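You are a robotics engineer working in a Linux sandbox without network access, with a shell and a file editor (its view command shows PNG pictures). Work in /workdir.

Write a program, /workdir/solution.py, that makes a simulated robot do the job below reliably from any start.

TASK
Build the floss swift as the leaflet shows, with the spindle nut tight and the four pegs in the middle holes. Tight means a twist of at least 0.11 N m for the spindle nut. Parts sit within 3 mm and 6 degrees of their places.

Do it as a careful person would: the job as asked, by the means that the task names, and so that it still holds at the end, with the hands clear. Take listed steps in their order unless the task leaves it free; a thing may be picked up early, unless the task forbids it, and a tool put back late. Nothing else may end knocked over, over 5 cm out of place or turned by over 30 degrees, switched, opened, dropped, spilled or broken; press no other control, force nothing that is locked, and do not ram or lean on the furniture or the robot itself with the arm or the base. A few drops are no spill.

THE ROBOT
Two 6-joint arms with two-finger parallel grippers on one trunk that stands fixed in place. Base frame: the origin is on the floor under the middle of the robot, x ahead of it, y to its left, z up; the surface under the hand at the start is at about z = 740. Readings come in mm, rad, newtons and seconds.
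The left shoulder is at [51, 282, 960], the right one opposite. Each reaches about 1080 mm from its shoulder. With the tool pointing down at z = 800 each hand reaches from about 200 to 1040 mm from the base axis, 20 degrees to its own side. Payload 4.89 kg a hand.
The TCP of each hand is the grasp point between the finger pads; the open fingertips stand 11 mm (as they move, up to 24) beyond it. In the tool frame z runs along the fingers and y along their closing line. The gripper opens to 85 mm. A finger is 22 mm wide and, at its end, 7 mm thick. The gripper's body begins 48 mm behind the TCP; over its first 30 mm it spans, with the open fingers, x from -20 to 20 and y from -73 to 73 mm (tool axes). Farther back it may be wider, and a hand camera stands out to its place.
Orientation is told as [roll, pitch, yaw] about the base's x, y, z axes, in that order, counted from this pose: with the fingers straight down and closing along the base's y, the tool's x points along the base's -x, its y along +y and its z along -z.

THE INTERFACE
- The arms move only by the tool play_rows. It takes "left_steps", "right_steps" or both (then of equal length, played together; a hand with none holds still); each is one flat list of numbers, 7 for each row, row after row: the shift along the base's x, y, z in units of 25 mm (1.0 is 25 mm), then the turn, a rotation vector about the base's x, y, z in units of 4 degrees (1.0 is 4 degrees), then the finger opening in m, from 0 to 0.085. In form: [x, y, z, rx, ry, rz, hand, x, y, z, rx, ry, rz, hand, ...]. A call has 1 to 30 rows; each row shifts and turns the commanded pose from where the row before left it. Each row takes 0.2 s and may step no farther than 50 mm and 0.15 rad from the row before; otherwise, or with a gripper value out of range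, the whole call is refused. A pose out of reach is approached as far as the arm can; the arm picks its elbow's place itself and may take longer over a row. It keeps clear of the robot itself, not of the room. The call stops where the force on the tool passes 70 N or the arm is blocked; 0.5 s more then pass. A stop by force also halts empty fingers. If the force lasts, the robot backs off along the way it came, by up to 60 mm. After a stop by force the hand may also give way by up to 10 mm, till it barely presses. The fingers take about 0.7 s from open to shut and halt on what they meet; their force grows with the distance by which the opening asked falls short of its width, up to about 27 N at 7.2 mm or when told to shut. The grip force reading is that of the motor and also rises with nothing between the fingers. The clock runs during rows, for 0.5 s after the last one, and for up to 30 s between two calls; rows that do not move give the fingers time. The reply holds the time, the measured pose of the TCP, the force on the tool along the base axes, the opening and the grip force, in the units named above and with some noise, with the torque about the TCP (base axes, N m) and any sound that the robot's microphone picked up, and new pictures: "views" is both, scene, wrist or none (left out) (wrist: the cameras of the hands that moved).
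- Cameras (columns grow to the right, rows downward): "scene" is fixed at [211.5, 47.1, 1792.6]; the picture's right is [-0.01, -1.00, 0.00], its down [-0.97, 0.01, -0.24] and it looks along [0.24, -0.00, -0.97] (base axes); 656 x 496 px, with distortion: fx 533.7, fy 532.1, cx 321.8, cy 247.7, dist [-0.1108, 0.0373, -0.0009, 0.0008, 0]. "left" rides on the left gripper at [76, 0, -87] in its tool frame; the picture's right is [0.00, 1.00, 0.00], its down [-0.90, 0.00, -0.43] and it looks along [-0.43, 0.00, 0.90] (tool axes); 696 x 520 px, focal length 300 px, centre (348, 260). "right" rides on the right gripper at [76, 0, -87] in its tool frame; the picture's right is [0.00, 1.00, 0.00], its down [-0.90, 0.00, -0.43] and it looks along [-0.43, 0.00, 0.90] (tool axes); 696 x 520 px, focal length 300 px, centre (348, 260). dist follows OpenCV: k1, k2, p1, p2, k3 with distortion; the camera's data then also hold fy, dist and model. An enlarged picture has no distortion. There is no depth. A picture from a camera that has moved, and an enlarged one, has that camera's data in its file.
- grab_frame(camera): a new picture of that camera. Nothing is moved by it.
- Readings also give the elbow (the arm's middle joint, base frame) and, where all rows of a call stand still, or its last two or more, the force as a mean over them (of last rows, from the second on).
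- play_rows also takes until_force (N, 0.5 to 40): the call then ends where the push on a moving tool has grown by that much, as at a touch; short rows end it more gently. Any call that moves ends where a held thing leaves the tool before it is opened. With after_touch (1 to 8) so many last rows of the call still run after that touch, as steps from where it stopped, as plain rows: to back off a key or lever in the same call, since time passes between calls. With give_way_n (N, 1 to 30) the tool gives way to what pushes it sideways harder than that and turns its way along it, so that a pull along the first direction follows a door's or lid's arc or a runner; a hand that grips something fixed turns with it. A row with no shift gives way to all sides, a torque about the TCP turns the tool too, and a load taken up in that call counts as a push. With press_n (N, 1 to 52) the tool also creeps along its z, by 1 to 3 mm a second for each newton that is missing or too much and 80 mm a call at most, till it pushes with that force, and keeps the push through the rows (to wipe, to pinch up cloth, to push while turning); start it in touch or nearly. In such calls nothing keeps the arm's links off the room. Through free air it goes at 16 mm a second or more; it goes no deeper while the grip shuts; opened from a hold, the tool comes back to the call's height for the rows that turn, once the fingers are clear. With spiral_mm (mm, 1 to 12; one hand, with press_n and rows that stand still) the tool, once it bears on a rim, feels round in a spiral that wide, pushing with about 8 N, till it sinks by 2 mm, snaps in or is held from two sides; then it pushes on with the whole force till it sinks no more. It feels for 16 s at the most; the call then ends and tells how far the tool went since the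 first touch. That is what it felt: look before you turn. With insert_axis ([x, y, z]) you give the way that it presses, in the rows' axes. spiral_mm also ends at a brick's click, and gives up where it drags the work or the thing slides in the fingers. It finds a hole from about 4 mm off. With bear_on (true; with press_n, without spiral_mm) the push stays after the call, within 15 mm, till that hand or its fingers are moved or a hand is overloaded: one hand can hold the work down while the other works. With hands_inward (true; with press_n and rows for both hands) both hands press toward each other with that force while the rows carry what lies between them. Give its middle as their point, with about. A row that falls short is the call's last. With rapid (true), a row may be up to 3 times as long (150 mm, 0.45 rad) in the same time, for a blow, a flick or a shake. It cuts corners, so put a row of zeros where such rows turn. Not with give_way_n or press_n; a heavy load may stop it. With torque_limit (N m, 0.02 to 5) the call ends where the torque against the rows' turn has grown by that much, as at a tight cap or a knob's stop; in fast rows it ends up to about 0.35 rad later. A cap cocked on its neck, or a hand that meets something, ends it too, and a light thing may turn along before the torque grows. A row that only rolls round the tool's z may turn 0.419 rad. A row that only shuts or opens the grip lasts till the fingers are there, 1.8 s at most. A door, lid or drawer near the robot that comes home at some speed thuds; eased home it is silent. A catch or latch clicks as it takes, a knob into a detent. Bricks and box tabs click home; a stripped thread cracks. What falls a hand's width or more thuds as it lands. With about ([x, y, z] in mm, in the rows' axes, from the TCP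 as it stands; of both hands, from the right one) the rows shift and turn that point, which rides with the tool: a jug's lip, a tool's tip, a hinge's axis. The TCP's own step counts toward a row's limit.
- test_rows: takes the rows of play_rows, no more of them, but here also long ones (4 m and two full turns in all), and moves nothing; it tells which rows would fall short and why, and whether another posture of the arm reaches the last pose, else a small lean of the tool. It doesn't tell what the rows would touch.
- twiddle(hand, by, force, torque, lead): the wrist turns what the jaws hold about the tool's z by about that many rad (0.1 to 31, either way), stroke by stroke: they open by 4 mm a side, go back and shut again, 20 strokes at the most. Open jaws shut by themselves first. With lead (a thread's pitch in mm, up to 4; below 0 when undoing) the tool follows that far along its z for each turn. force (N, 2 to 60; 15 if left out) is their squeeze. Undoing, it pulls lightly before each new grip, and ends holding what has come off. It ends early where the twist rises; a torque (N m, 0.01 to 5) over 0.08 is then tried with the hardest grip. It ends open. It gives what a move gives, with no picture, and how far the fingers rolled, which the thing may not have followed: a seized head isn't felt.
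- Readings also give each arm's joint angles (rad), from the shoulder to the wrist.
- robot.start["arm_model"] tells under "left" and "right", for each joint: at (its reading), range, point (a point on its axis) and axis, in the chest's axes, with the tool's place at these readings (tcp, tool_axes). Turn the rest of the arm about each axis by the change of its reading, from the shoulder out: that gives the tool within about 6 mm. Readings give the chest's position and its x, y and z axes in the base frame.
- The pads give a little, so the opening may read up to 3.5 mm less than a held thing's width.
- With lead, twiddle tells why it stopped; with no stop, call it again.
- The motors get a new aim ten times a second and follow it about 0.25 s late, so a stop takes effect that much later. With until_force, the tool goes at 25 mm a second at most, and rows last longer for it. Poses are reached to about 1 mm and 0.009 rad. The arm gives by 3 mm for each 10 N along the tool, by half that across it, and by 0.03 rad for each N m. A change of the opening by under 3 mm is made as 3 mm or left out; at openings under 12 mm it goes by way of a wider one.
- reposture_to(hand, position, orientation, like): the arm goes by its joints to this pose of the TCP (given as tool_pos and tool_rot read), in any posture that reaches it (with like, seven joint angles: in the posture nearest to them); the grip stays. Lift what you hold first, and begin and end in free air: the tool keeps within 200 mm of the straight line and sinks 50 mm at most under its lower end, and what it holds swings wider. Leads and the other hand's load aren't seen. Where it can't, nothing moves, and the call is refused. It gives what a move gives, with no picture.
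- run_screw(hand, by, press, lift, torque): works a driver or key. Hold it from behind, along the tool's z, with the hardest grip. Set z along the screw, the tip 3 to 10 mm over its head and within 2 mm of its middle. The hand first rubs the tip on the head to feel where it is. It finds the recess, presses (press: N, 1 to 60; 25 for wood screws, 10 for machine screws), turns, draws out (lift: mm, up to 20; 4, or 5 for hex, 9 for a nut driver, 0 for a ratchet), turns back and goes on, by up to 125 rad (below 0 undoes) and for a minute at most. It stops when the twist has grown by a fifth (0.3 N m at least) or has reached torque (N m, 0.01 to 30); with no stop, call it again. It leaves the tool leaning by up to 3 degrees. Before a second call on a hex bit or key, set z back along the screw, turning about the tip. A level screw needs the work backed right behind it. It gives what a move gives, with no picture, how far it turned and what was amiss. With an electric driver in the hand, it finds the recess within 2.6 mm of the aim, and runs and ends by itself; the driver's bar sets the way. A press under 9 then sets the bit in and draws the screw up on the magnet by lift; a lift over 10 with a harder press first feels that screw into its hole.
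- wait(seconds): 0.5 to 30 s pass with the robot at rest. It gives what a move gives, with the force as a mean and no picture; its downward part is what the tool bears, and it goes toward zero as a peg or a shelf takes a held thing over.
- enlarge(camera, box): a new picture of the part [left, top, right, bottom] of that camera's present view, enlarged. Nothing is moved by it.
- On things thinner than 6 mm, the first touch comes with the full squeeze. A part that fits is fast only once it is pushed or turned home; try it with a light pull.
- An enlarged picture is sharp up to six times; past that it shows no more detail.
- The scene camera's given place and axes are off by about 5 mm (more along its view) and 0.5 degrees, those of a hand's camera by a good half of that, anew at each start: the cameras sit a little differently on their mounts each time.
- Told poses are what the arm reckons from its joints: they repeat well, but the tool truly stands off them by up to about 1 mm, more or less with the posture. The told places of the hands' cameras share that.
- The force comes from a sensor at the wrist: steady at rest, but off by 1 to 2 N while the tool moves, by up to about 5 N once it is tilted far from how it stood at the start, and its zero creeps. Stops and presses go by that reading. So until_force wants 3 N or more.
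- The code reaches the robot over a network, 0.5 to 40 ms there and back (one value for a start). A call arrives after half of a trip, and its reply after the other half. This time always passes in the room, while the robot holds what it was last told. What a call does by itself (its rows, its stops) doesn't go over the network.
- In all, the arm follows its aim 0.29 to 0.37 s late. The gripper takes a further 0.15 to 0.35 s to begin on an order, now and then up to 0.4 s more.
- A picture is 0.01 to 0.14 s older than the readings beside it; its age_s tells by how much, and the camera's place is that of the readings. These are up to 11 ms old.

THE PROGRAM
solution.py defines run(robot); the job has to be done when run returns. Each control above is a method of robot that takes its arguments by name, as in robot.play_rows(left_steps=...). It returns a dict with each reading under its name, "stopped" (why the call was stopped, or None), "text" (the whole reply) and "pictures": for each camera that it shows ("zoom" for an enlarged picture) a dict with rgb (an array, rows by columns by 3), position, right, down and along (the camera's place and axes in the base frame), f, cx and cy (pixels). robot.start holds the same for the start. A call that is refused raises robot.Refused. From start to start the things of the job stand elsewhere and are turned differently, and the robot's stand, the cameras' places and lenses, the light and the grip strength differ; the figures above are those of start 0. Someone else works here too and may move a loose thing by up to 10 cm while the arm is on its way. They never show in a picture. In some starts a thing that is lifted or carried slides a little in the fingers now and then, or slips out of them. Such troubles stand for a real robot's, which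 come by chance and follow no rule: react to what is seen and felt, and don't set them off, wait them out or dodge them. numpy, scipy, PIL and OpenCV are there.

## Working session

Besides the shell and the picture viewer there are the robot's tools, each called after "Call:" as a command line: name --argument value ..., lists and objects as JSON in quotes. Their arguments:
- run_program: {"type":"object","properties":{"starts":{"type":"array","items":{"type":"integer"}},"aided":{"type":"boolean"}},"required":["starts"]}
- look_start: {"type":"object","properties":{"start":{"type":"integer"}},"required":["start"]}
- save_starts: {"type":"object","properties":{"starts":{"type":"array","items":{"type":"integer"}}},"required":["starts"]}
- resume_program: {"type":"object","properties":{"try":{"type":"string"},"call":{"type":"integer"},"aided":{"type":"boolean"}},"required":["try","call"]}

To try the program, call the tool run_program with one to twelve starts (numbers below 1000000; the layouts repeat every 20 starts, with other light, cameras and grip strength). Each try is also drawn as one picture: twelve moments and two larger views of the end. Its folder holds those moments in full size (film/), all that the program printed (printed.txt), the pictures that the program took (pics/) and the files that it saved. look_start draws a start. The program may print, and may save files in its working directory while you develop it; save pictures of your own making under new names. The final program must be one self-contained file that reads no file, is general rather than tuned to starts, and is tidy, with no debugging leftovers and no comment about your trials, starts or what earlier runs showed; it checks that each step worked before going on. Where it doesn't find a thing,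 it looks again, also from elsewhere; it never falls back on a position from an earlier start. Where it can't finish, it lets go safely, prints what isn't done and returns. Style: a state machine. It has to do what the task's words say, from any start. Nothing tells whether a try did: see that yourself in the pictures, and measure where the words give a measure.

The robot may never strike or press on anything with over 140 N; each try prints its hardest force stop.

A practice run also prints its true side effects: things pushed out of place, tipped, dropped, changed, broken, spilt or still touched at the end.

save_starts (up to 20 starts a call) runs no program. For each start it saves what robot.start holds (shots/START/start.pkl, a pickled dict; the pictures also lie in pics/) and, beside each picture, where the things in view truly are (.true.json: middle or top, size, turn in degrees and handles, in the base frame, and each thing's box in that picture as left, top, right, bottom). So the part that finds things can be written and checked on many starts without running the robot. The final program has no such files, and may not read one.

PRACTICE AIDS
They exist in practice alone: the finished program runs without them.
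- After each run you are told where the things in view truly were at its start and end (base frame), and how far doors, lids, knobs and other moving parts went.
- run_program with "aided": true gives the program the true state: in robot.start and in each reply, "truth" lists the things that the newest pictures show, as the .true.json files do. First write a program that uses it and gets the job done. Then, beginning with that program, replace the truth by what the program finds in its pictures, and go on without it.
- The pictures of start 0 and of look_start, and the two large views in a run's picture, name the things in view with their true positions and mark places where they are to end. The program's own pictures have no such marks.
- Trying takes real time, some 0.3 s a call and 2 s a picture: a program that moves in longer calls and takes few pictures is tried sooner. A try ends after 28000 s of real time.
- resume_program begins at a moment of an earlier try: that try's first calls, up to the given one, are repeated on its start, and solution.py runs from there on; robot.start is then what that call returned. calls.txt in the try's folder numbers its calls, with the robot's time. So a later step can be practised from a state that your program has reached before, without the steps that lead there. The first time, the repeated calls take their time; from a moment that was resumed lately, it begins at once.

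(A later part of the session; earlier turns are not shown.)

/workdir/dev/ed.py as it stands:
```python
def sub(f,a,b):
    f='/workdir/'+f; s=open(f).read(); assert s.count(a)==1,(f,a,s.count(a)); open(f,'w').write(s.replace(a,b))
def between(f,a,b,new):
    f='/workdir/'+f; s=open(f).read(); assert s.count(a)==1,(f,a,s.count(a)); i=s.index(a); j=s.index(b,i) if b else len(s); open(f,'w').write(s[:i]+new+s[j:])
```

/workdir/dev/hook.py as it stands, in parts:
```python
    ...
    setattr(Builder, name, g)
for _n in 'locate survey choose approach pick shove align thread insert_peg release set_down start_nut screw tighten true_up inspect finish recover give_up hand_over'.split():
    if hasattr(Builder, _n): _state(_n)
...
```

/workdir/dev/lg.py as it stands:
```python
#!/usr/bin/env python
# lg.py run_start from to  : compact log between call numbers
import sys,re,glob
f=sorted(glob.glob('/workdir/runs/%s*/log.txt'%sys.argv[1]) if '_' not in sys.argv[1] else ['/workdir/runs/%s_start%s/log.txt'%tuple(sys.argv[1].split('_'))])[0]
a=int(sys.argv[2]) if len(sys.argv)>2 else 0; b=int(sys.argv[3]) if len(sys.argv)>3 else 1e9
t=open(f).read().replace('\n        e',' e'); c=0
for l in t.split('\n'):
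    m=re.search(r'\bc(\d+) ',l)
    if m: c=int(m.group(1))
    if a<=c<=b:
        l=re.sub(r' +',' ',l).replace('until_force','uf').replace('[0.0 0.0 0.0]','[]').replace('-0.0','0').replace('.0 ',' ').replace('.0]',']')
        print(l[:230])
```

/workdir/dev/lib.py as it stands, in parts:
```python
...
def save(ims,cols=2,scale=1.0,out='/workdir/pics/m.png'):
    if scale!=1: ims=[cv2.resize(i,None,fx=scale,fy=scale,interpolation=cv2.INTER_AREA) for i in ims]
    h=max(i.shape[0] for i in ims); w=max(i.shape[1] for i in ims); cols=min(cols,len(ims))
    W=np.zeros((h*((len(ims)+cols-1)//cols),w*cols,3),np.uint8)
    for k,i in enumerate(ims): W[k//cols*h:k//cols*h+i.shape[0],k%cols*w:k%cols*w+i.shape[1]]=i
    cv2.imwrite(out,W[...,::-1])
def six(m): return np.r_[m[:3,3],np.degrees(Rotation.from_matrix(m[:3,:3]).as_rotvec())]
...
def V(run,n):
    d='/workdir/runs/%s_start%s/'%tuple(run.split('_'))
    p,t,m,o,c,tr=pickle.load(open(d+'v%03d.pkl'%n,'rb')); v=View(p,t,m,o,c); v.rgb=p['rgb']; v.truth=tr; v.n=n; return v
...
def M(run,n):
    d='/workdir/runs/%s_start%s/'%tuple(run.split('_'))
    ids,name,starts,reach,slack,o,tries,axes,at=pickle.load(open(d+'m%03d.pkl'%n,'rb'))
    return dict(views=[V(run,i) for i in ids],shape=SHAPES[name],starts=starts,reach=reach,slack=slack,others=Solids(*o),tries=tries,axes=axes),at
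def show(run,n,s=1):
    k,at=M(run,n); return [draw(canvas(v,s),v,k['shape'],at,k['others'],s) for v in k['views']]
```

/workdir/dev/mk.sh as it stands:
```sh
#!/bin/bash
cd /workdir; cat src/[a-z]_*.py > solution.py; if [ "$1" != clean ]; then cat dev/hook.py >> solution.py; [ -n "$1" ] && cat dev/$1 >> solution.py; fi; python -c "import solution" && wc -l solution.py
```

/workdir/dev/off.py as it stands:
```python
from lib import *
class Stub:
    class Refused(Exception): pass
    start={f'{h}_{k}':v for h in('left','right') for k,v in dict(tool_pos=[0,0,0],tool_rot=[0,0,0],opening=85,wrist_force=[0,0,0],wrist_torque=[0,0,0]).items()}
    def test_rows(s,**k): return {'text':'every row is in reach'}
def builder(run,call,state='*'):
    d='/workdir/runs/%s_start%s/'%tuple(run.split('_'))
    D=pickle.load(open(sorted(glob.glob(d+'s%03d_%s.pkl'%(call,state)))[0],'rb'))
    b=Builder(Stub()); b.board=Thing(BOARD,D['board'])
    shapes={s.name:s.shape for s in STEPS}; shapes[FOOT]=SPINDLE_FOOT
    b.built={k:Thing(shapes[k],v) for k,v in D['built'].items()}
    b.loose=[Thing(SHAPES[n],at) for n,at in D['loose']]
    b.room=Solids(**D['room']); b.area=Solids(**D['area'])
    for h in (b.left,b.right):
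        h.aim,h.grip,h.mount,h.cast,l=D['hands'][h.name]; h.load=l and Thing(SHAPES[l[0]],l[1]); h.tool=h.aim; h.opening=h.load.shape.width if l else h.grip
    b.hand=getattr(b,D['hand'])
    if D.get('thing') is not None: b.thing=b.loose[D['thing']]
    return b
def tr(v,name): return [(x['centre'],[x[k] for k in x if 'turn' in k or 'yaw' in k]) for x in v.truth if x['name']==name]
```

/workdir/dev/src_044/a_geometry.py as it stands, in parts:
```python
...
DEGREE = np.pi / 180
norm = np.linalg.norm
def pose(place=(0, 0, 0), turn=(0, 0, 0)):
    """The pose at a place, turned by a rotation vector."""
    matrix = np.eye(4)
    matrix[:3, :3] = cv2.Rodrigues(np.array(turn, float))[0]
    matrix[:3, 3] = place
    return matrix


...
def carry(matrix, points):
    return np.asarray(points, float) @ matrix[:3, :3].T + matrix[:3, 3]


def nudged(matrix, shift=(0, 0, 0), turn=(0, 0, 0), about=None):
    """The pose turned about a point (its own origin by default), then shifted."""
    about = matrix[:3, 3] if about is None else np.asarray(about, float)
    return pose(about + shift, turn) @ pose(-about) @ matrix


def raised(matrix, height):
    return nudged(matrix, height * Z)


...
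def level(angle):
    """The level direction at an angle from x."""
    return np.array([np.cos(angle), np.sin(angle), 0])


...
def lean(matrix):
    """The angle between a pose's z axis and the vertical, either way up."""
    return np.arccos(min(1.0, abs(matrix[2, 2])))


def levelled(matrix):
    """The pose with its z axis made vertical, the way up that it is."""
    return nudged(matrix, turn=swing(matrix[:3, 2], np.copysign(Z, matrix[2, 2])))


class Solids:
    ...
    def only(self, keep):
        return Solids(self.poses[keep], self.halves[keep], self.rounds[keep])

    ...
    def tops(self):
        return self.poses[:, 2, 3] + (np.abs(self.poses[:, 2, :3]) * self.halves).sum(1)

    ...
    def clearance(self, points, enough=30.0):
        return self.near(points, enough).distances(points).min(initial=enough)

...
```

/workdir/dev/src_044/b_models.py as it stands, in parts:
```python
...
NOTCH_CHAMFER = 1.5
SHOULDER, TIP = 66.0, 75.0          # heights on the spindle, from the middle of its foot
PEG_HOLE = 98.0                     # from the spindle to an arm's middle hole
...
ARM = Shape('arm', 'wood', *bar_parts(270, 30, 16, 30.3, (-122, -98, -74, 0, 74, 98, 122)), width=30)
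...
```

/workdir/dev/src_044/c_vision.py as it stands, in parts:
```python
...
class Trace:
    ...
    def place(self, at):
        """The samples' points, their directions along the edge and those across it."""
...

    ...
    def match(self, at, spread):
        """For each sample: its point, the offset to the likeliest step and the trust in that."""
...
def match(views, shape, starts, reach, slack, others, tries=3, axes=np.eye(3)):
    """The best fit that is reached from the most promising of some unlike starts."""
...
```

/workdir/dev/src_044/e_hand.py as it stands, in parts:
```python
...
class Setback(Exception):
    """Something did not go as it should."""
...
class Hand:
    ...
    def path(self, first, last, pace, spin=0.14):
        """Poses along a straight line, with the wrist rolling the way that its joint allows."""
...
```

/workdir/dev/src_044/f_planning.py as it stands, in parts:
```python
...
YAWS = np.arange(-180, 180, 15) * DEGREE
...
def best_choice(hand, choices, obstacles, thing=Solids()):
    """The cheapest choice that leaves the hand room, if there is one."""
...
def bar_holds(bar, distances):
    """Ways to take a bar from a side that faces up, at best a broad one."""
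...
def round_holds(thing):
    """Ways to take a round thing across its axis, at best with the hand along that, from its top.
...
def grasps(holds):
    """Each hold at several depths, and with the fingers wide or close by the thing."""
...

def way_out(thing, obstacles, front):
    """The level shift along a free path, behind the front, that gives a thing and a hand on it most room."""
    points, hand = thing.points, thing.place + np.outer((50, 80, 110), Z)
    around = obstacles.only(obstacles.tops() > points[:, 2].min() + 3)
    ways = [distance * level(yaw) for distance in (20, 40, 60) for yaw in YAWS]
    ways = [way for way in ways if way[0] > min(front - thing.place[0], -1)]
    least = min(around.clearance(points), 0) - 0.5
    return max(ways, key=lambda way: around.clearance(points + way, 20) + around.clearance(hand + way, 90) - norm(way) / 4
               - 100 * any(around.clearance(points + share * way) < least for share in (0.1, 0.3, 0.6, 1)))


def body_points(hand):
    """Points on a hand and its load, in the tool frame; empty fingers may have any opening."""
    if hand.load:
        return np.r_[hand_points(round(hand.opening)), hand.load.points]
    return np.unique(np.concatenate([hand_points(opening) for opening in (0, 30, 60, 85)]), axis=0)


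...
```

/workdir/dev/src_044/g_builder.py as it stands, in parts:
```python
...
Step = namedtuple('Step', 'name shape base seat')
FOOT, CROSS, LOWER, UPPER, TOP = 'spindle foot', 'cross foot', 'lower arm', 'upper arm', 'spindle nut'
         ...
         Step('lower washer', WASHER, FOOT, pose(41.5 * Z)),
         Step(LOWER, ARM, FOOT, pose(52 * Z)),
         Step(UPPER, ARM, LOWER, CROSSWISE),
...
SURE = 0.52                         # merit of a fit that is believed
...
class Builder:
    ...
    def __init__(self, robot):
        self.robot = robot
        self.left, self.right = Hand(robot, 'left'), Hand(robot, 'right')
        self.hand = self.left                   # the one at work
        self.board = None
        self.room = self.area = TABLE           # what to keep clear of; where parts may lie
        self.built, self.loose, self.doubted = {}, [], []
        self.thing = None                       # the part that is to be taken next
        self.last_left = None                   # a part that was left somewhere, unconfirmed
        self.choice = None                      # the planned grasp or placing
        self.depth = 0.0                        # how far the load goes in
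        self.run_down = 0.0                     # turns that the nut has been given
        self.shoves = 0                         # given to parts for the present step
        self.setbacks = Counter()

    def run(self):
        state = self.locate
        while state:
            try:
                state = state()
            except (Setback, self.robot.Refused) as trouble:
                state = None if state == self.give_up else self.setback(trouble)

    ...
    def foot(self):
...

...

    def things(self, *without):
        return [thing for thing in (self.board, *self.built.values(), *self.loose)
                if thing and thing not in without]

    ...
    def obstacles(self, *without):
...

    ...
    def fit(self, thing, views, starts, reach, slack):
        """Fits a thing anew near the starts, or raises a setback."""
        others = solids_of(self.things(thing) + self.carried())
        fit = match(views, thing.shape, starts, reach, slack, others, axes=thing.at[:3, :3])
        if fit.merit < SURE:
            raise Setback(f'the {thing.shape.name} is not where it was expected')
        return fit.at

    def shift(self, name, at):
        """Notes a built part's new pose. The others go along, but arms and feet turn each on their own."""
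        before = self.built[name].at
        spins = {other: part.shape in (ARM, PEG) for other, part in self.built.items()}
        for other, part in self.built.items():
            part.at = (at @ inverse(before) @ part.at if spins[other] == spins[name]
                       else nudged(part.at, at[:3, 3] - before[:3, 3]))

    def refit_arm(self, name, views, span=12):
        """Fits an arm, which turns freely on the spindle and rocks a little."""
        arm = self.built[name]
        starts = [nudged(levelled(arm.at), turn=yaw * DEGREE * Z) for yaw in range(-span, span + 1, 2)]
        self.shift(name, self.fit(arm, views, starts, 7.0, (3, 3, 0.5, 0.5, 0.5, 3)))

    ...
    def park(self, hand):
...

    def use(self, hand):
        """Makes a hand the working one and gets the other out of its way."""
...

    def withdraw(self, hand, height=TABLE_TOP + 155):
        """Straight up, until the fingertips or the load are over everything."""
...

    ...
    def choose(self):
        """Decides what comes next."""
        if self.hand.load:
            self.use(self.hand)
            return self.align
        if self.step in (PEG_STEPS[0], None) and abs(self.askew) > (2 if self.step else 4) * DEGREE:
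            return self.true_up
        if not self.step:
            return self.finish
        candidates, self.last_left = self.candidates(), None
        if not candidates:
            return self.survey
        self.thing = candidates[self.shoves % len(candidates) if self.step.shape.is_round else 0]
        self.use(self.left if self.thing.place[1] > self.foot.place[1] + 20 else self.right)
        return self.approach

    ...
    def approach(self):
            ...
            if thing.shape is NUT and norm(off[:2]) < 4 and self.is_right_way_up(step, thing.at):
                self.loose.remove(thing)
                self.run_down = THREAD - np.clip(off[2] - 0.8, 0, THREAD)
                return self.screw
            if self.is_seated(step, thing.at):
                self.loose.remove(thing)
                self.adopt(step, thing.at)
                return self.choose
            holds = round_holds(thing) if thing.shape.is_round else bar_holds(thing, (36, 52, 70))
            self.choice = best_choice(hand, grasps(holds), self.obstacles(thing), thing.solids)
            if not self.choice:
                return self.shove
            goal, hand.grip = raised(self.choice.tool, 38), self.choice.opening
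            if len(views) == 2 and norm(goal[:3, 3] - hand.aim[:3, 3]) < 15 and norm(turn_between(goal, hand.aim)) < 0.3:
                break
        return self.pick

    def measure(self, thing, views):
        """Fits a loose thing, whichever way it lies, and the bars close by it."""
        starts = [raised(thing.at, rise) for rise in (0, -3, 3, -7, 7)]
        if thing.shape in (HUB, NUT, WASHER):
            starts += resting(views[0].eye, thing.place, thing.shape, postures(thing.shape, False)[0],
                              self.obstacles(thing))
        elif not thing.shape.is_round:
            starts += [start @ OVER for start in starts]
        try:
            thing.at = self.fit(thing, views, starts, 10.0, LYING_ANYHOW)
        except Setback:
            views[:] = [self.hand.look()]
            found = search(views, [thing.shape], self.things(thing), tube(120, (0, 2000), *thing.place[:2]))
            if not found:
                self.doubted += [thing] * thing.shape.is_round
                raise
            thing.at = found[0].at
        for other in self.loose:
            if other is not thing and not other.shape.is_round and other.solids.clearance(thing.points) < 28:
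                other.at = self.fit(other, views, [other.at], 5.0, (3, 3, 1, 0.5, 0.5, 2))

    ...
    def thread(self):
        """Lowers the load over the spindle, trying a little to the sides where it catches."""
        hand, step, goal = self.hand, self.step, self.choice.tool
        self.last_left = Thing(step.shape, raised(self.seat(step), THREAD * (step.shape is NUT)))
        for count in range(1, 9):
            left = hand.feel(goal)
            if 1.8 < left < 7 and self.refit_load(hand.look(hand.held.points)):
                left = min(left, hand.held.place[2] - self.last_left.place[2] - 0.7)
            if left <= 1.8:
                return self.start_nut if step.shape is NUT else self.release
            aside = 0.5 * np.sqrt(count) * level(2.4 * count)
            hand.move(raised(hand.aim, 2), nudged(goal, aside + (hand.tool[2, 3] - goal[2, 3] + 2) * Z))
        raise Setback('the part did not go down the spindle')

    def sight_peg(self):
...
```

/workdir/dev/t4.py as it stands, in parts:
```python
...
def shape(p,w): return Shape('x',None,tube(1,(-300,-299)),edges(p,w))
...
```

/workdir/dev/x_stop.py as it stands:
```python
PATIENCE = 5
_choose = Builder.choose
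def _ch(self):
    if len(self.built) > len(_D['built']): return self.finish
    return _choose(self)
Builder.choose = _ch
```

```bash
cd /workdir; cat dev/lib.py; dev/lg.py 044_230 440 520 | cut -c1-200 | grep -v '^ c[0-9]' | head -50
```

```text
import sys,glob,pickle,time,json,os
import numpy as np, cv2
np.set_printoptions(precision=2,suppress=True,linewidth=200)
src=''.join(open(f).read() for f in sorted(glob.glob('/workdir/src/[a-z]_*.py')))
open('/workdir/dev/sol.py','w').write(src)
sys.path.insert(0,'/workdir/dev')
import sol
from sol import *
R0=np.diag([-1.,1,-1,1])
def toolpose(s,h):
    m=np.eye(4); m[:3,:3]=Rotation.from_euler('xyz',s[h+'_tool_rot']).as_matrix(); m=m@R0; m[:3,3]=s[h+'_tool_pos']; return m
def load(f):
    D=pickle.load(open(f,'rb')); s=D['state']; p=list(D['reply']['pictures'].values())[0]
    h=min(('left','right'),key=lambda h:abs(np.linalg.norm(np.array(p['position'])-s[h+'_tool_pos'])-115))
    return p,toolpose(s,h),s[h+'_opening'],h,D['reply'].get('truth')
def one(pat): return sorted(glob.glob(pat))[0]
def view_of(f,mounts=None):
    p,t,o,h,tr=load(f); v=View(p,t,mounts[h] if mounts else CAMERA_MOUNT,o); v.rgb=p['rgb']; v.h=h; v.truth=tr; return v
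def canvas(v,s=2): return cv2.resize(v.rgb,None,fx=s,fy=s,interpolation=cv2.INTER_CUBIC)
def draw(im,v,shape,at,others=Solids(),s=2,col=None):
    t=Trace(v,shape,at,others,0.8)
    if len(t.samples)<1: return im
    t.scan(at,0.5); P,g,tr=t.match(at,0.25)
    for q,w in zip(v.project(P),tr):
        cv2.circle(im,tuple(np.round(((q+.5)*s-.5)*16).astype(int)),20,col or ((0,255,0) if w>.3 else (255,0,0)),-1,cv2.LINE_AA,4)
    return im
def save(ims,cols=2,scale=1.0,out='/workdir/pics/m.png'):
    if scale!=1: ims=[cv2.resize(i,None,fx=scale,fy=scale,interpolation=cv2.INTER_AREA) for i in ims]
    h=max(i.shape[0] for i in ims); w=max(i.shape[1] for i in ims); cols=min(cols,len(ims))
    W=np.zeros((h*((len(ims)+cols-1)//cols),w*cols,3),np.uint8)
    for k,i in enumerate(ims): W[k//cols*h:k//cols*h+i.shape[0],k%cols*w:k%cols*w+i.shape[1]]=i
    cv2.imwrite(out,W[...,::-1])
def six(m): return np.r_[m[:3,3],np.degrees(Rotation.from_matrix(m[:3,:3]).as_rotvec())]
RUNS=sorted(glob.glob('/workdir/runs/01[34]_start1*'))
def V(run,n):
    d='/workdir/runs/%s_start%s/'%tuple(run.split('_'))
    p,t,m,o,c,tr=pickle.load(open(d+'v%03d.pkl'%n,'rb')); v=View(p,t,m,o,c); v.rgb=p['rgb']; v.truth=tr; v.n=n; return v
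SHAPES={s.name:s for s in vars(sol).values() if isinstance(s,Shape)}
def M(run,n):
    d='/workdir/runs/%s_start%s/'%tuple(run.split('_'))
    ids,name,starts,reach,slack,o,tries,axes,at=pickle.load(open(d+'m%03d.pkl'%n,'rb'))
    return dict(views=[V(run,i) for i in ids],shape=SHAPES[name],starts=starts,reach=reach,slack=slack,others=Solids(*o),tries=tries,axes=axes),at
def show(run,n,s=1):
    k,at=M(run,n); return [draw(canvas(v,s),v,k['shape'],at,k['others'],s) for v in k['views']]
 m72 arm v [441, 444] merit 0.56 seen 347 [540.7 -26.2 819] tilt [63.6 4] dn yaw -8.8 d [-3.6 1.6 3.5] err [35.7 -10.2 -8] 0.18s
 choice ('cost 6.7 room 3.5', '[581.2 -23.3 819.6]', 'yaw -2 pitch 23 open 38') 0.14s
PICK (upper arm) c445 t830 wall 1197
SETBACK the fingers met something on the way down
RECOVER (upper arm) c447 t834 wall 1206
SURVEY (upper arm) c449 t838 wall 1211
 m73 arm v [452, 453] merit 0.57 seen 587 [500.9 0.1 810.6] tilt [0.7 0] up yaw 80 d [0.4 0.4 0.6] err [-0.1 1.1 0.6] 0.69s
 m74 feet v [452, 453] merit 0.58 seen 591 [499.7 0.4 758.8] tilt [0 0] up yaw 89.7 d [-1.2 0.3 0.3] err [-1.3 0.4 0.8] 0.31s
 search v [452, 453] 7 21.2s arm[539 25 780]47 washer[571 -275 761]5 spindle n[446 -278 755]2 peg[467 -195 790]0 peg[406 -195 792]0 peg[590 -194 789]2 peg[528 -194 790]2
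CHOOSE (upper arm) c453 t842 wall 1237
APPROACH (upper arm) c454 t866 wall 1250
 m75 arm v [456] merit 0.17 seen 156 [542.9 17.9 781.9] tilt [-47.9 18.4] up yaw 155.9 d [3.5 -7.4 1.6] err [41.9 18.9 -28.1] 0.10s
 search v [457] 1 12.1s arm[514 -18 823]28
 choice ('cost 0.6 room 5.0', '[553.5 -10.3 824.1]', 'yaw 8 pitch 24 open 52') 0.02s
 m76 arm v [457, 460] merit 0.91 seen 347 [514 -18.3 823.4] tilt [-17.4 22.2] up yaw 5.1 d [-0.1 0.1 0.3] err [0 -0.3 -0.6] 0.18s
 choice ('cost 0.6 room 5.0', '[553.4 -10.2 824.5]', 'yaw 8 pitch 24 open 52') 0.02s
PICK (upper arm) c461 t884 wall 1278
ALIGN (upper arm) c465 t892 wall 1288
HAND_OVER (upper arm) c465 t892 wall 1288
 m77 arm v [466] merit 0.90 seen 177 [514.8 -18.4 848.1] tilt [-17.1 22.2] up yaw 5.2 d [0.1 0 -0.2] err [-0.2 -0.4 -0.9] 0.11s
ALIGN (upper arm) c476 t926 wall 1325
 choice ('cost 0.2 room 5.0', '[550.7 -8.4 830.6]', 'yaw -9 pitch 0 open 43') 0.02s
TESTDROP upper arm 5 11 [482 -90 901]
SETBACK test drop 5/11
RECOVER (upper arm) c479 t929 wall 1328
SURVEY (upper arm) c481 t931 wall 1329
 m78 arm v [484, 485] merit 0.45 seen 588 [499.9 -6.9 810.6] tilt [1.5 -0.2] up yaw 75.9 d [0.2 -7.3 -0.2] err [-1.1 -5.9 -1.4] 0.64s
 m79 arm v [484, 485] merit 0.42 seen 606 [500 -6.6 810.7] tilt [0.7 -0.1] up yaw 75.8 d [100.3 93 -0.1] err [-1 -5.6 -1.3] 5.11s
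 m80 arm v [488, 489] merit 0.45 seen 472 [501.4 -6.9 810.8] tilt [0.5 0.5] up yaw 80.4 d [1.7 -7.3 0] err [0.4 -5.9 -1.2] 0.54s
 m81 arm v [488, 489] merit 0.38 seen 218 [462.8 -126.9 810.7] tilt [0 0.7] up yaw 171.8 d [63.1 -27.3 -0.1] err [-3.2 0.1 7.7] 3.48s
 m82 arm v [492, 493] merit 0.38 seen 228 [500.2 4.6 811.3] tilt [-0.2 -0.1] up yaw 69.9 d [0.5 4.2 0.4] err [-0.8 5.6 -0.7] 0.27s
 m83 arm v [492, 493] merit 0.39 seen 208 [488.3 -77.2 810.9] tilt [0.2 0.7] up yaw 159.3 d [88.6 22.4 0.1] err [22.3 49.8 7.9] 2.67s
 m84 arm v [496, 497] merit 0.30 seen 61 [500.2 -5.5 810.8] tilt [0 0] up yaw 77.3 d [0.5 -5.8 0] err [-0.8 -4.5 -1.2] 0.10s
 m85 arm v [496, 497] merit 0.34 seen 105 [467.2 -94.6 810.9] tilt [0.1 0.7] up yaw 167.4 d [67.5 5 0] err [1.2 32.4 7.9] 1.47s
 m86 arm v [500, 501] merit 0.49 seen 621 [499.7 -3.5 811.6] tilt [0.8 -0.2] up yaw 74 d [0 -3.9 0.8] err [-1.3 -2.5 -0.4] 0.51s
 m87 arm v [500, 501] merit 0.45 seen 640 [501.7 -4.3 811.5] tilt [0.7 -0.1] up yaw 75.9 d [102 95.3 0.7] err [0.7 -3.3 -0.5] 6.00s
SETBACK the spindle is nowhere to be seen
RECOVER (upper arm) c501 t965 wall 1375
SURVEY (upper arm) c502 t973 wall 1378
 m88 arm v [505, 506] merit 0.42 seen 589 [499.3 -7.2 811] tilt [0.8 -0.1] up yaw 75.5 d [-0.4 -7.6 0.2] err [-1.7 -6.2 -1] 0.64s
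 m89 arm v [505, 506] merit 0.40 seen 606 [499.7 -6.8 810.6] tilt [0.7 -0.1] up yaw 75.5 d [100 92.8 -0.2] err [-1.3 -5.8 -1.4] 5.06s
 m90 arm v [509, 510] merit 0.46 seen 469 [500.6 -6.7 810.7] tilt [0.5 0.5] up yaw 80.4 d [0.9 -7.1 -0.1] err [-0.4 -5.7 -1.3] 0.45s
 m91 arm v [509, 510] merit 0.36 seen 218 [461.3 -126.7 810.8] tilt [0 0.7] up yaw 171.6 d [61.6 -27.1 -0.1] err [-4.7 0.3 7.8] 3.07s
 m92 arm v [513, 514] merit 0.39 seen 229 [500.2 4.7 811.2] tilt [-0.2 -0.1] up yaw 69.8 d [0.5 4.4 0.4] err [-0.8 5.7 -0.8] 0.23s
 m93 arm v [513, 514] merit 0.38 seen 207 [487.6 -76.9 811] tilt [0.2 0.7] up yaw 159.2 d [87.9 22.7 0.2] err [21.6 50.1 8] 2.57s
 m94 arm v [517, 518] merit 0.29 seen 50 [500.3 6.8 810.9] tilt [0 0] up yaw 121.3 d [0.6 6.4 0] err [-0.7 7.8 -1.1] 0.11s
 m95 arm v [517, 518] merit 0.35 seen 105 [467 -94.9 810.9] tilt [0.1 0.7] up yaw 167.7 d [67.3 4.7 0] err [1 32.1 7.9] 1.60s
 m96 arm v [521, 522] merit 0.48 seen 622 [499.5 -3.8 811.7] tilt [0.9 -0.3] up yaw 74 d [-0.2 -4.1 0.9] err [-1.5 -2.8 -0.3] 0.46s
 m97 arm v [521, 522] merit 0.45 seen 640 [501.6 -4.6 811.6] tilt [0.7 -0.1] up yaw 75.9 d [101.9 95 0.7] err [0.6 -3.6 -0.4] 6.07s
SETBACK the spindle is nowhere to be seen
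```

```bash
cd /workdir/dev; cat > t.py <<'E'
from off import *
ims=show('044_229',87)+show('044_230',78)
save(ims,2)
for r,n in (('044_229',548),('044_230',484)):
    v=V(r,n); print([ (x['name'],x['centre'],x.get('size'),[x[k] for k in x if 'turn' in k]) for x in v.truth if 'arm' in x['name'] or 'foot' in x['name'] or 'hub' in x['name']])
E
python t.py
```

```text
[('cross foot', [447.0, 46.0, 758.0], [220.0, 40.0, 18.0], []), ('wooden hub', [447.0, 46.0, 782.0], [40.0, 40.0, 30.0], []), ('swift arm', [447.0, 46.0, 812.0], [270.0, 30.0, 16.0], []), ('swift arm', [420.0, -22.0, 811.0], [270.0, 30.0, 16.0], []), ('spindle foot', [447.0, 46.0, 791.0], [220.0, 40.0, 84.0], [])]
[('cross foot', [500.0, 0.0, 758.0], [220.0, 40.0, 18.0], []), ('wooden hub', [501.0, 0.0, 782.0], [40.0, 40.0, 30.0], []), ('swift arm', [501.0, -1.0, 812.0], [270.0, 30.0, 16.0], []), ('swift arm', [466.0, -127.0, 803.0], [270.0, 30.0, 16.0], []), ('spindle foot', [501.0, 0.0, 791.0], [220.0, 40.0, 84.0], [])]
```

View /workdir/pics/m.png

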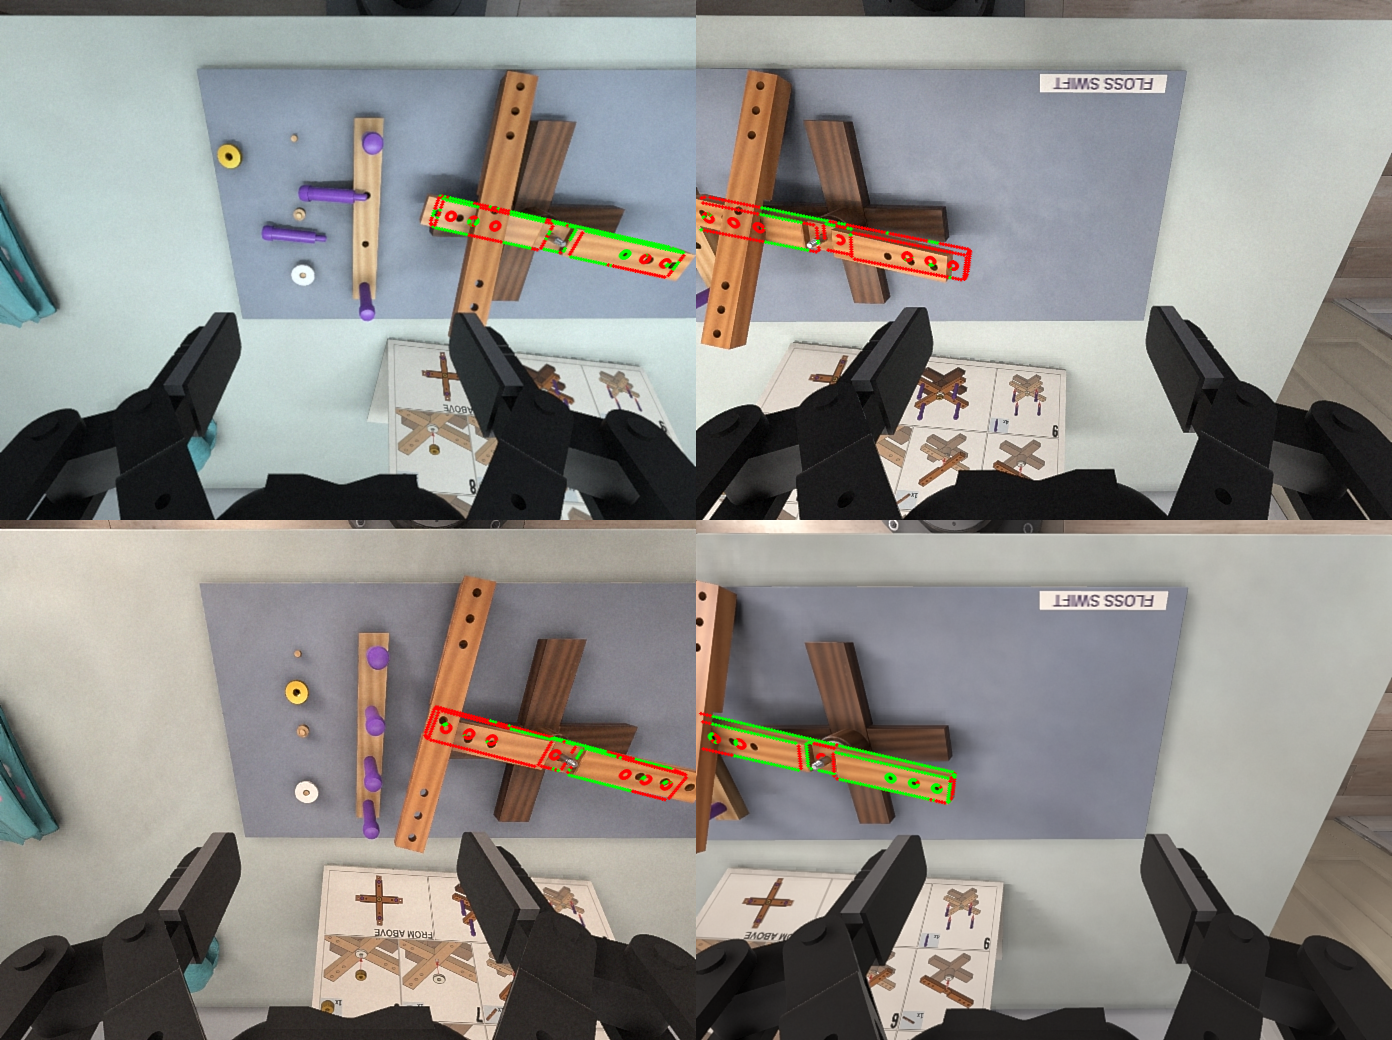

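```bash
cd /workdir; dev/lg.py 044_226 55 140 | cut -c1-220 | grep -v '^ c[0-9]' | head -50; cd dev; cat > t.py <<'E'
from off import *
for r,n in (('044_229',87),('044_229',73),('044_230',78),('044_230',86)):
    k,at=M(r,n)
    base=k['starts'][len(k['starts'])//2].copy(); base[2,3]=810
    for tilts in ((0,),(0,-4,4,-8,8),(0,-3,3,-6,6,-9,9)):
        k['starts']=[nudged(base,turn=yaw*DEGREE*Z)@pose(abs(t)/4*Z,t*DEGREE*Y) for yaw in range(-88,89,2) for t in tilts]
        for slack in ((3,3,.5,.5,.5,3),(3,3,1,1,2,3)):
            k['slack']=slack; t=time.time()
            f=match(**k); print(r,n,len(tilts),slack,'%.2f'%f.merit,six(f.at)[:3],'%.1f'%np.degrees(lean(f.at)),'%.1fs'%(time.time()-t))
E
python t.py
```

```text
ALIGN (cross foot) c56 t120 wall 163
 choice ('cost 0 room 5.0', '[601.6 -50.7 773.5]', 'yaw 0 pitch 0 open 52') 0.02s
TESTDROP cross foot 5 10 [524 -140 900]
SETBACK test drop 5/10
RECOVER (cross foot) c59 t124 wall 168
SURVEY (cross foot) c62 t127 wall 170
 m7 spindle foot v [65, 66] merit 0.77 seen 575 [549.3 -48.5 757.9] tilt [0 0] up yaw 90.2 d [-0.4 2.3 -0.1] err [-0.7 -0.5 -0.1] 0.47s
 search v [65, 66] 11 5.8s cross foo[504 -182 758]179 arm[552 280 757]179 arm[552 215 757]0 hub[501 -386 764]0 washer[540 -325 759]3 washer[620 -325 760]3 spindle n[413 -441 747]1 peg[455 -245 792]0 peg[515 -245 791]0 pe
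CHOOSE (cross foot) c66 t130 wall 181
APPROACH (cross foot) c67 t139 wall 186
 m8 cross foot v [69] merit 0.80 seen 117 [505 -182.5 757.3] tilt [0 -0.1] dn yaw 2.8 d [0.8 -0.7 -0.4] err [0 -0.5 -0.7] 0.06s
 choice None 0.15s
SHOVE (cross foot) c69 t141 wall 188
 choice ('cost 0 room 5.0', '[505 -182.5 791.5]', 'yaw 0 pitch 0 open 0') 0.03s
SETBACK the cross foot had to be moved to make room for the fingers
RECOVER (cross foot) c76 t152 wall 207
SURVEY (cross foot) c79 t156 wall 211
 m9 spindle foot v [82, 83] merit 0.80 seen 575 [549.2 -48.2 757.7] tilt [0 0] up yaw 90.2 d [-0.1 0.3 -0.2] err [-0.8 -0.2 -0.3] 0.51s
 search v [82, 83] 11 5.1s cross foo[485 -187 758]179 arm[552 280 757]179 arm[552 215 757]0 hub[501 -386 764]0 washer[539 -325 762]17 washer[620 -325 760]2 spindle n[413 -441 747]1 peg[455 -245 794]0 peg[515 -245 791]0 p
CHOOSE (cross foot) c83 t160 wall 221
APPROACH (cross foot) c84 t167 wall 226
 m10 cross foot v [86] merit 0.77 seen 92 [485.6 -187.9 757.2] tilt [0.1 -0.1] dn yaw 2.7 d [0.6 -1 -0.5] err [0.6 -0.9 -0.8] 0.08s
 choice None 0.16s
SHOVE (cross foot) c86 t169 wall 229
 choice ('cost 0 room 5.0', '[485.6 -187.9 791.4]', 'yaw 0 pitch 0 open 0') 0.03s
SETBACK the cross foot had to be moved to make room for the fingers
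RECOVER (cross foot) c93 t180 wall 252
SURVEY (cross foot) c96 t184 wall 256
 m11 spindle foot v [99, 100] merit 0.81 seen 575 [549.5 -48.1 757.9] tilt [0 0] up yaw 90.2 d [0.3 0.1 0.2] err [-0.5 -0.1 -0.1] 0.49s
 search v [99, 100] 11 5.4s cross foo[504 -191 758]179 arm[552 280 757]179 arm[552 215 757]0 hub[501 -386 764]0 washer[540 -324 762]15 washer[621 -325 759]2 spindle n[412 -439 749]22 peg[456 -244 794]0 peg[515 -244 792]0
CHOOSE (cross foot) c100 t188 wall 267
APPROACH (cross foot) c101 t195 wall 272
 m12 cross foot v [103] merit 0.81 seen 125 [503.9 -192.6 757.2] tilt [0 -0.1] dn yaw 2.7 d [0.2 -1.2 -0.5] err [-0.1 -0.6 -0.8] 0.07s
 choice None 0.15s
SHOVE (cross foot) c103 t197 wall 276
 choice ('cost 0.3 room 5.0', '[503.9 -192.6 791.4]', 'yaw -29 pitch 0 open 0') 0.06s
SETBACK the cross foot had to be moved to make room for the fingers
RECOVER (cross foot) c112 t209 wall 302
SURVEY (cross foot) c115 t213 wall 306
 m13 spindle foot v [118, 119] merit 0.81 seen 575 [549.3 -48.2 757.5] tilt [0 0] up yaw 90.3 d [-0.2 -0.1 -0.4] err [-0.7 -0.2 -0.5] 0.50s
 search v [118, 119] 11 5.2s cross foo[486 -192 758]179 arm[552 280 757]179 arm[552 215 757]0 hub[501 -387 764]0 washer[540 -325 762]14 washer[621 -325 759]1 spindle n[413 -441 750]23 peg[455 -245 794]0 peg[515 -245 792]
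CHOOSE (cross foot) c119 t217 wall 316
APPROACH (cross foot) c120 t225 wall 322
 m14 cross foot v [122] merit 0.51 seen 91 [497.7 -204.7 760] tilt [2.3 0.2] dn yaw 2.1 d [12.1 -12.2 2.2] err [-16.3 0.3 2] 0.07s
 search v [123] 1 1.0s cross foo[514 -206 758]179
 choice None 0.15s
SHOVE (cross foot) c123 t227 wall 327
 choice ('cost 0.5 room 5.0', '[513.8 -205.6 791.5]', 'yaw -59 pitch 0 open 0') 0.06s
SETBACK the cross foot had to be moved to make room for the fingers
RECOVER (cross foot) c130 t240 wall 354
044_229 87 1 (3, 3, 0.5, 0.5, 0.5, 3) 0.38 [450.21  55.96 809.83] 1.1 0.6s
044_229 87 1 (3, 3, 1, 1, 2, 3) 0.39 [450.25  55.83 809.61] 1.4 0.5s
044_229 87 5 (3, 3, 0.5, 0.5, 0.5, 3) 0.78 [447.18  46.   812.32] 7.4 2.0s
044_229 87 5 (3, 3, 1, 1, 2, 3) 0.78 [447.15  45.98 812.41] 7.3 2.0s
044_229 87 7 (3, 3, 0.5, 0.5, 0.5, 3) 0.78 [447.17  45.99 812.34] 7.4 2.6s
044_229 87 7 (3, 3, 1, 1, 2, 3) 0.78 [447.15  45.97 812.42] 7.3 2.6s
044_229 73 1 (3, 3, 0.5, 0.5, 0.5, 3) 0.49 [449.5   56.84 810.25] 0.7 0.5s
044_229 73 1 (3, 3, 1, 1, 2, 3) 0.51 [450.52  54.91 807.57] 1.5 0.5s
044_229 73 5 (3, 3, 0.5, 0.5, 0.5, 3) 0.76 [448.79  52.5  812.4 ] 7.4 2.0s
044_229 73 5 (3, 3, 1, 1, 2, 3) 0.76 [448.8   52.53 812.52] 7.3 2.1s
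044_229 73 7 (3, 3, 0.5, 0.5, 0.5, 3) 0.76 [448.78  52.56 812.43] 7.2 2.9s
044_229 73 7 (3, 3, 1, 1, 2, 3) 0.76 [448.81  52.53 812.49] 7.3 3.3s
044_230 78 1 (3, 3, 0.5, 0.5, 0.5, 3) 0.46 [500.11  -7.23 810.1 ] 1.5 0.6s
044_230 78 1 (3, 3, 1, 1, 2, 3) 0.46 [500.05  -7.15 810.13] 2.0 0.7s
044_230 78 5 (3, 3, 0.5, 0.5, 0.5, 3) 0.70 [501.77  -1.04 811.39] 8.4 2.4s
044_230 78 5 (3, 3, 1, 1, 2, 3) 0.70 [501.82  -1.04 811.28] 8.4 2.3s
044_230 78 7 (3, 3, 0.5, 0.5, 0.5, 3) 0.69 [501.72  -1.01 811.43] 8.5 3.0s
044_230 78 7 (3, 3, 1, 1, 2, 3) 0.69 [501.77  -1.03 811.31] 8.5 3.0s
044_230 86 1 (3, 3, 0.5, 0.5, 0.5, 3) 0.48 [500.14  -3.72 810.95] 0.7 0.5s
044_230 86 1 (3, 3, 1, 1, 2, 3) 0.49 [499.45  -3.47 811.96] 1.4 0.4s
044_230 86 5 (3, 3, 0.5, 0.5, 0.5, 3) 0.75 [502.14  -1.13 810.59] 8.3 1.6s
044_230 86 5 (3, 3, 1, 1, 2, 3) 0.75 [502.3   -1.14 810.25] 8.4 1.6s
044_230 86 7 (3, 3, 0.5, 0.5, 0.5, 3) 0.75 [502.13  -1.15 810.59] 8.4 2.1s
044_230 86 7 (3, 3, 1, 1, 2, 3) 0.75 [502.3   -1.14 810.26] 8.4 2.1s
```

```bash
cd /workdir; cat > dev/t.py <<'E'
import sys; sys.path.insert(0,'dev')
from ed import *
g='src/g_builder.py'
sub(g,"except (Setback, self.robot.Refused) as trouble:","except (Setback, self.robot.Refused, ValueError, cv2.error) as trouble:")
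sub(g,"""                       else nudged(part.at, at[:3, 3] - before[:3, 3]))""","""                       else nudged(part.at, (at - before)[:3, 3] * (1, 1, 0)))""")
between(g,'''        """Fits an arm, which turns freely''',"        self.shift(name, self.fit(arm, views",'''        """Fits an arm, which turns freely on the spindle and is tipped by whatever lies on its end."""
        arm = self.built[name]
        flat = raised(levelled(arm.at), self.foot.place[2] + ARM_SEAT - arm.place[2])
        starts = [nudged(flat, turn=yaw * DEGREE * Z) @ pose(abs(tilt) / 4 * Z, tilt * DEGREE * Y)
                  for tilt in ((0,) if UPPER in self.built else (0, -4, 4, -8, 8)) for yaw in range(-span, span + 1, 2)]
''')
sub(g,"Step(LOWER, ARM, FOOT, pose(52 * Z)),","Step(LOWER, ARM, FOOT, pose(ARM_SEAT * Z)),")
sub('src/b_models.py',"SHOULDER, TIP = 66.0, 75.0          # heights on the spindle, from the middle of its foot","ARM_SEAT, SHOULDER, TIP = 52.0, 66.0, 75.0          # heights on the spindle, from the middle of its foot")
sub(g,"""            if fit.merit < SURE:
                raise
            self.shift(name, fit.at)""","""            if fit.merit < SURE or fit.seen < 150:
                raise
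            self.shift(name, fit.at)""")
sub(g,"""        raise Setback('the part did not go down the spindle')
""","""        self.last_left = None
        self.withdraw(hand)
        return self.set_down
""")
sub(g,"""    def things(self, *without):""","""    def nearer_hand(self, thing):
        return self.left if thing.place[1] > self.foot.place[1] + 20 else self.right

    def things(self, *without):""")
sub(g,"self.use(self.left if self.thing.place[1] > self.foot.place[1] + 20 else self.right)","self.use(self.nearer_hand(self.thing))")
sub(g,"""            holds = round_holds(thing) if thing.shape.is_round else bar_holds(thing, (36, 52, 70))
            self.choice = best_choice(hand, grasps(holds), self.obstacles(thing), thing.solids)
            if not self.choice:
                return self.shove
""","""            self.choice = self.plan_grasp(hand)
            if not self.choice:
                is_for_other = hand is self.nearer_hand(thing) and self.plan_grasp(self.idle_hand)
                return self.change_hands if is_for_other else self.shove
""")
sub(g,"""    def measure(self, thing, views):""","""    def plan_grasp(self, hand):
        thing = self.thing
        holds = round_holds(thing) if thing.shape.is_round else bar_holds(thing, (36, 52, 70))
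        return best_choice(hand, grasps(holds), self.obstacles(thing), thing.solids)

    def change_hands(self):
        \"\"\"Leaves the part to the other hand, which gets at it better.\"\"\"
        self.park(self.hand)
        self.hand = self.idle_hand
        return self.approach

    def measure(self, thing, views):""")
between('src/f_planning.py',"def way_out(","def body_points",'''def way_out(thing, obstacles, front):
    """The level shift along a free path, behind the front, that gives a thing and a hand on it most room."""
    points, holds = thing.points, carry(thing.at, np.outer((0,) if thing.shape.is_round else (-70, 70), X))
    around = obstacles.only(obstacles.tops() > points[:, 2].min() + 3)
    least = min(around.clearance(points), 0) - 0.5

    def worth(way):
        for_hand = max(around.clearance(hold + way + np.outer((50, 80, 110), Z), 90) for hold in holds)
        is_blocked = any(around.clearance(points + share * way) < least for share in (0.1, 0.3, 0.6, 1))
        return around.clearance(points + way, 20) + for_hand - norm(way) / 4 - 100 * is_blocked

    ways = [distance * level(yaw) for distance in (20, 40, 60) for yaw in YAWS]
    return max((way for way in ways if way[0] > min(front - thing.place[0], -1)), key=worth)


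''')
sub('dev/hook.py',"recover give_up hand_over'","recover give_up hand_over change_hands'")
E
python dev/t.py && dev/res.py 044_226 62 x_stop.py survey
```

```text
1902 solution.py
/workdir/runs/044_start226/s062_survey.pkl
```

Call:
resume_program --try "runs/044_start226" --call 62 --aided true

```text
start 226: the program ran to its end; ended at 241 s after 110 calls; force stops 0; side effects: none; picture: runs/045_start226/film.png
truly, at the start (base frame, mm): cross foot middle [545.0, 145.0, 758.0], turned 0.0 degrees; wooden hub middle [501.0, -386.0, 764.0], turned -48.0 degrees; nylon washer middle [540.0, -325.0, 760.0], turned -90.0 degrees; nylon washer middle [620.0, -325.0, 760.0], turned -90.0 degrees; swift arm middle [553.0, 215.0, 757.0], turned 0.0 degrees; swift arm middle [553.0, 280.0, 757.0], turned 0.0 degrees; swift peg middle [455.0, -245.0, 790.0], turned -90.0 degrees; swift peg middle [515.0, -245.0, 790.0], turned -90.0 degrees; swift peg middle [575.0, -245.0, 790.0], turned -90.0 degrees; swift peg middle [635.0, -245.0, 790.0], turned -90.0 degrees; spindle nut middle [414.0, -441.0, 747.0], turned 166.0 degrees; spindle foot middle [550.0, -50.0, 791.0], turned -90.0 degrees; floss swift board middle [545.0, -50.0, 752.0], turned -90.0 degrees; swift leaflet middle [881.0, -63.0, 873.0], turned -96.0 degrees
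truly, at the end (base frame, mm): cross foot middle [549.0, -49.0, 758.0], turned -180.0 degrees; wooden hub middle [501.0, -386.0, 764.0], turned -48.0 degrees; nylon washer middle [540.0, -325.0, 760.0], turned -90.0 degrees; nylon washer middle [620.0, -325.0, 760.0], turned -90.0 degrees; swift arm middle [553.0, 215.0, 757.0], turned 0.0 degrees; swift arm middle [553.0, 280.0, 757.0], turned 0.0 degrees; swift peg middle [490.0, -332.0, 758.0], turned -23.0 degrees; swift peg middle [515.0, -245.0, 790.0], turned -90.0 degrees; swift peg middle [575.0, -245.0, 790.0], turned -90.0 degrees; swift peg middle [635.0, -245.0, 790.0], turned -90.0 degrees; spindle nut middle [414.0, -441.0, 747.0], turned 166.0 degrees; folded teal t-shirt middle [590.0, -775.0, 771.0], turned -89.0 degrees; folded teal t-shirt middle [600.0, -771.0, 750.0], turned -91.0 degrees
cross foot: the cross foot had to be moved to make room for the fingers
cross foot: the cross foot had to be moved to make room for the fingers
The floss swift is built.
```

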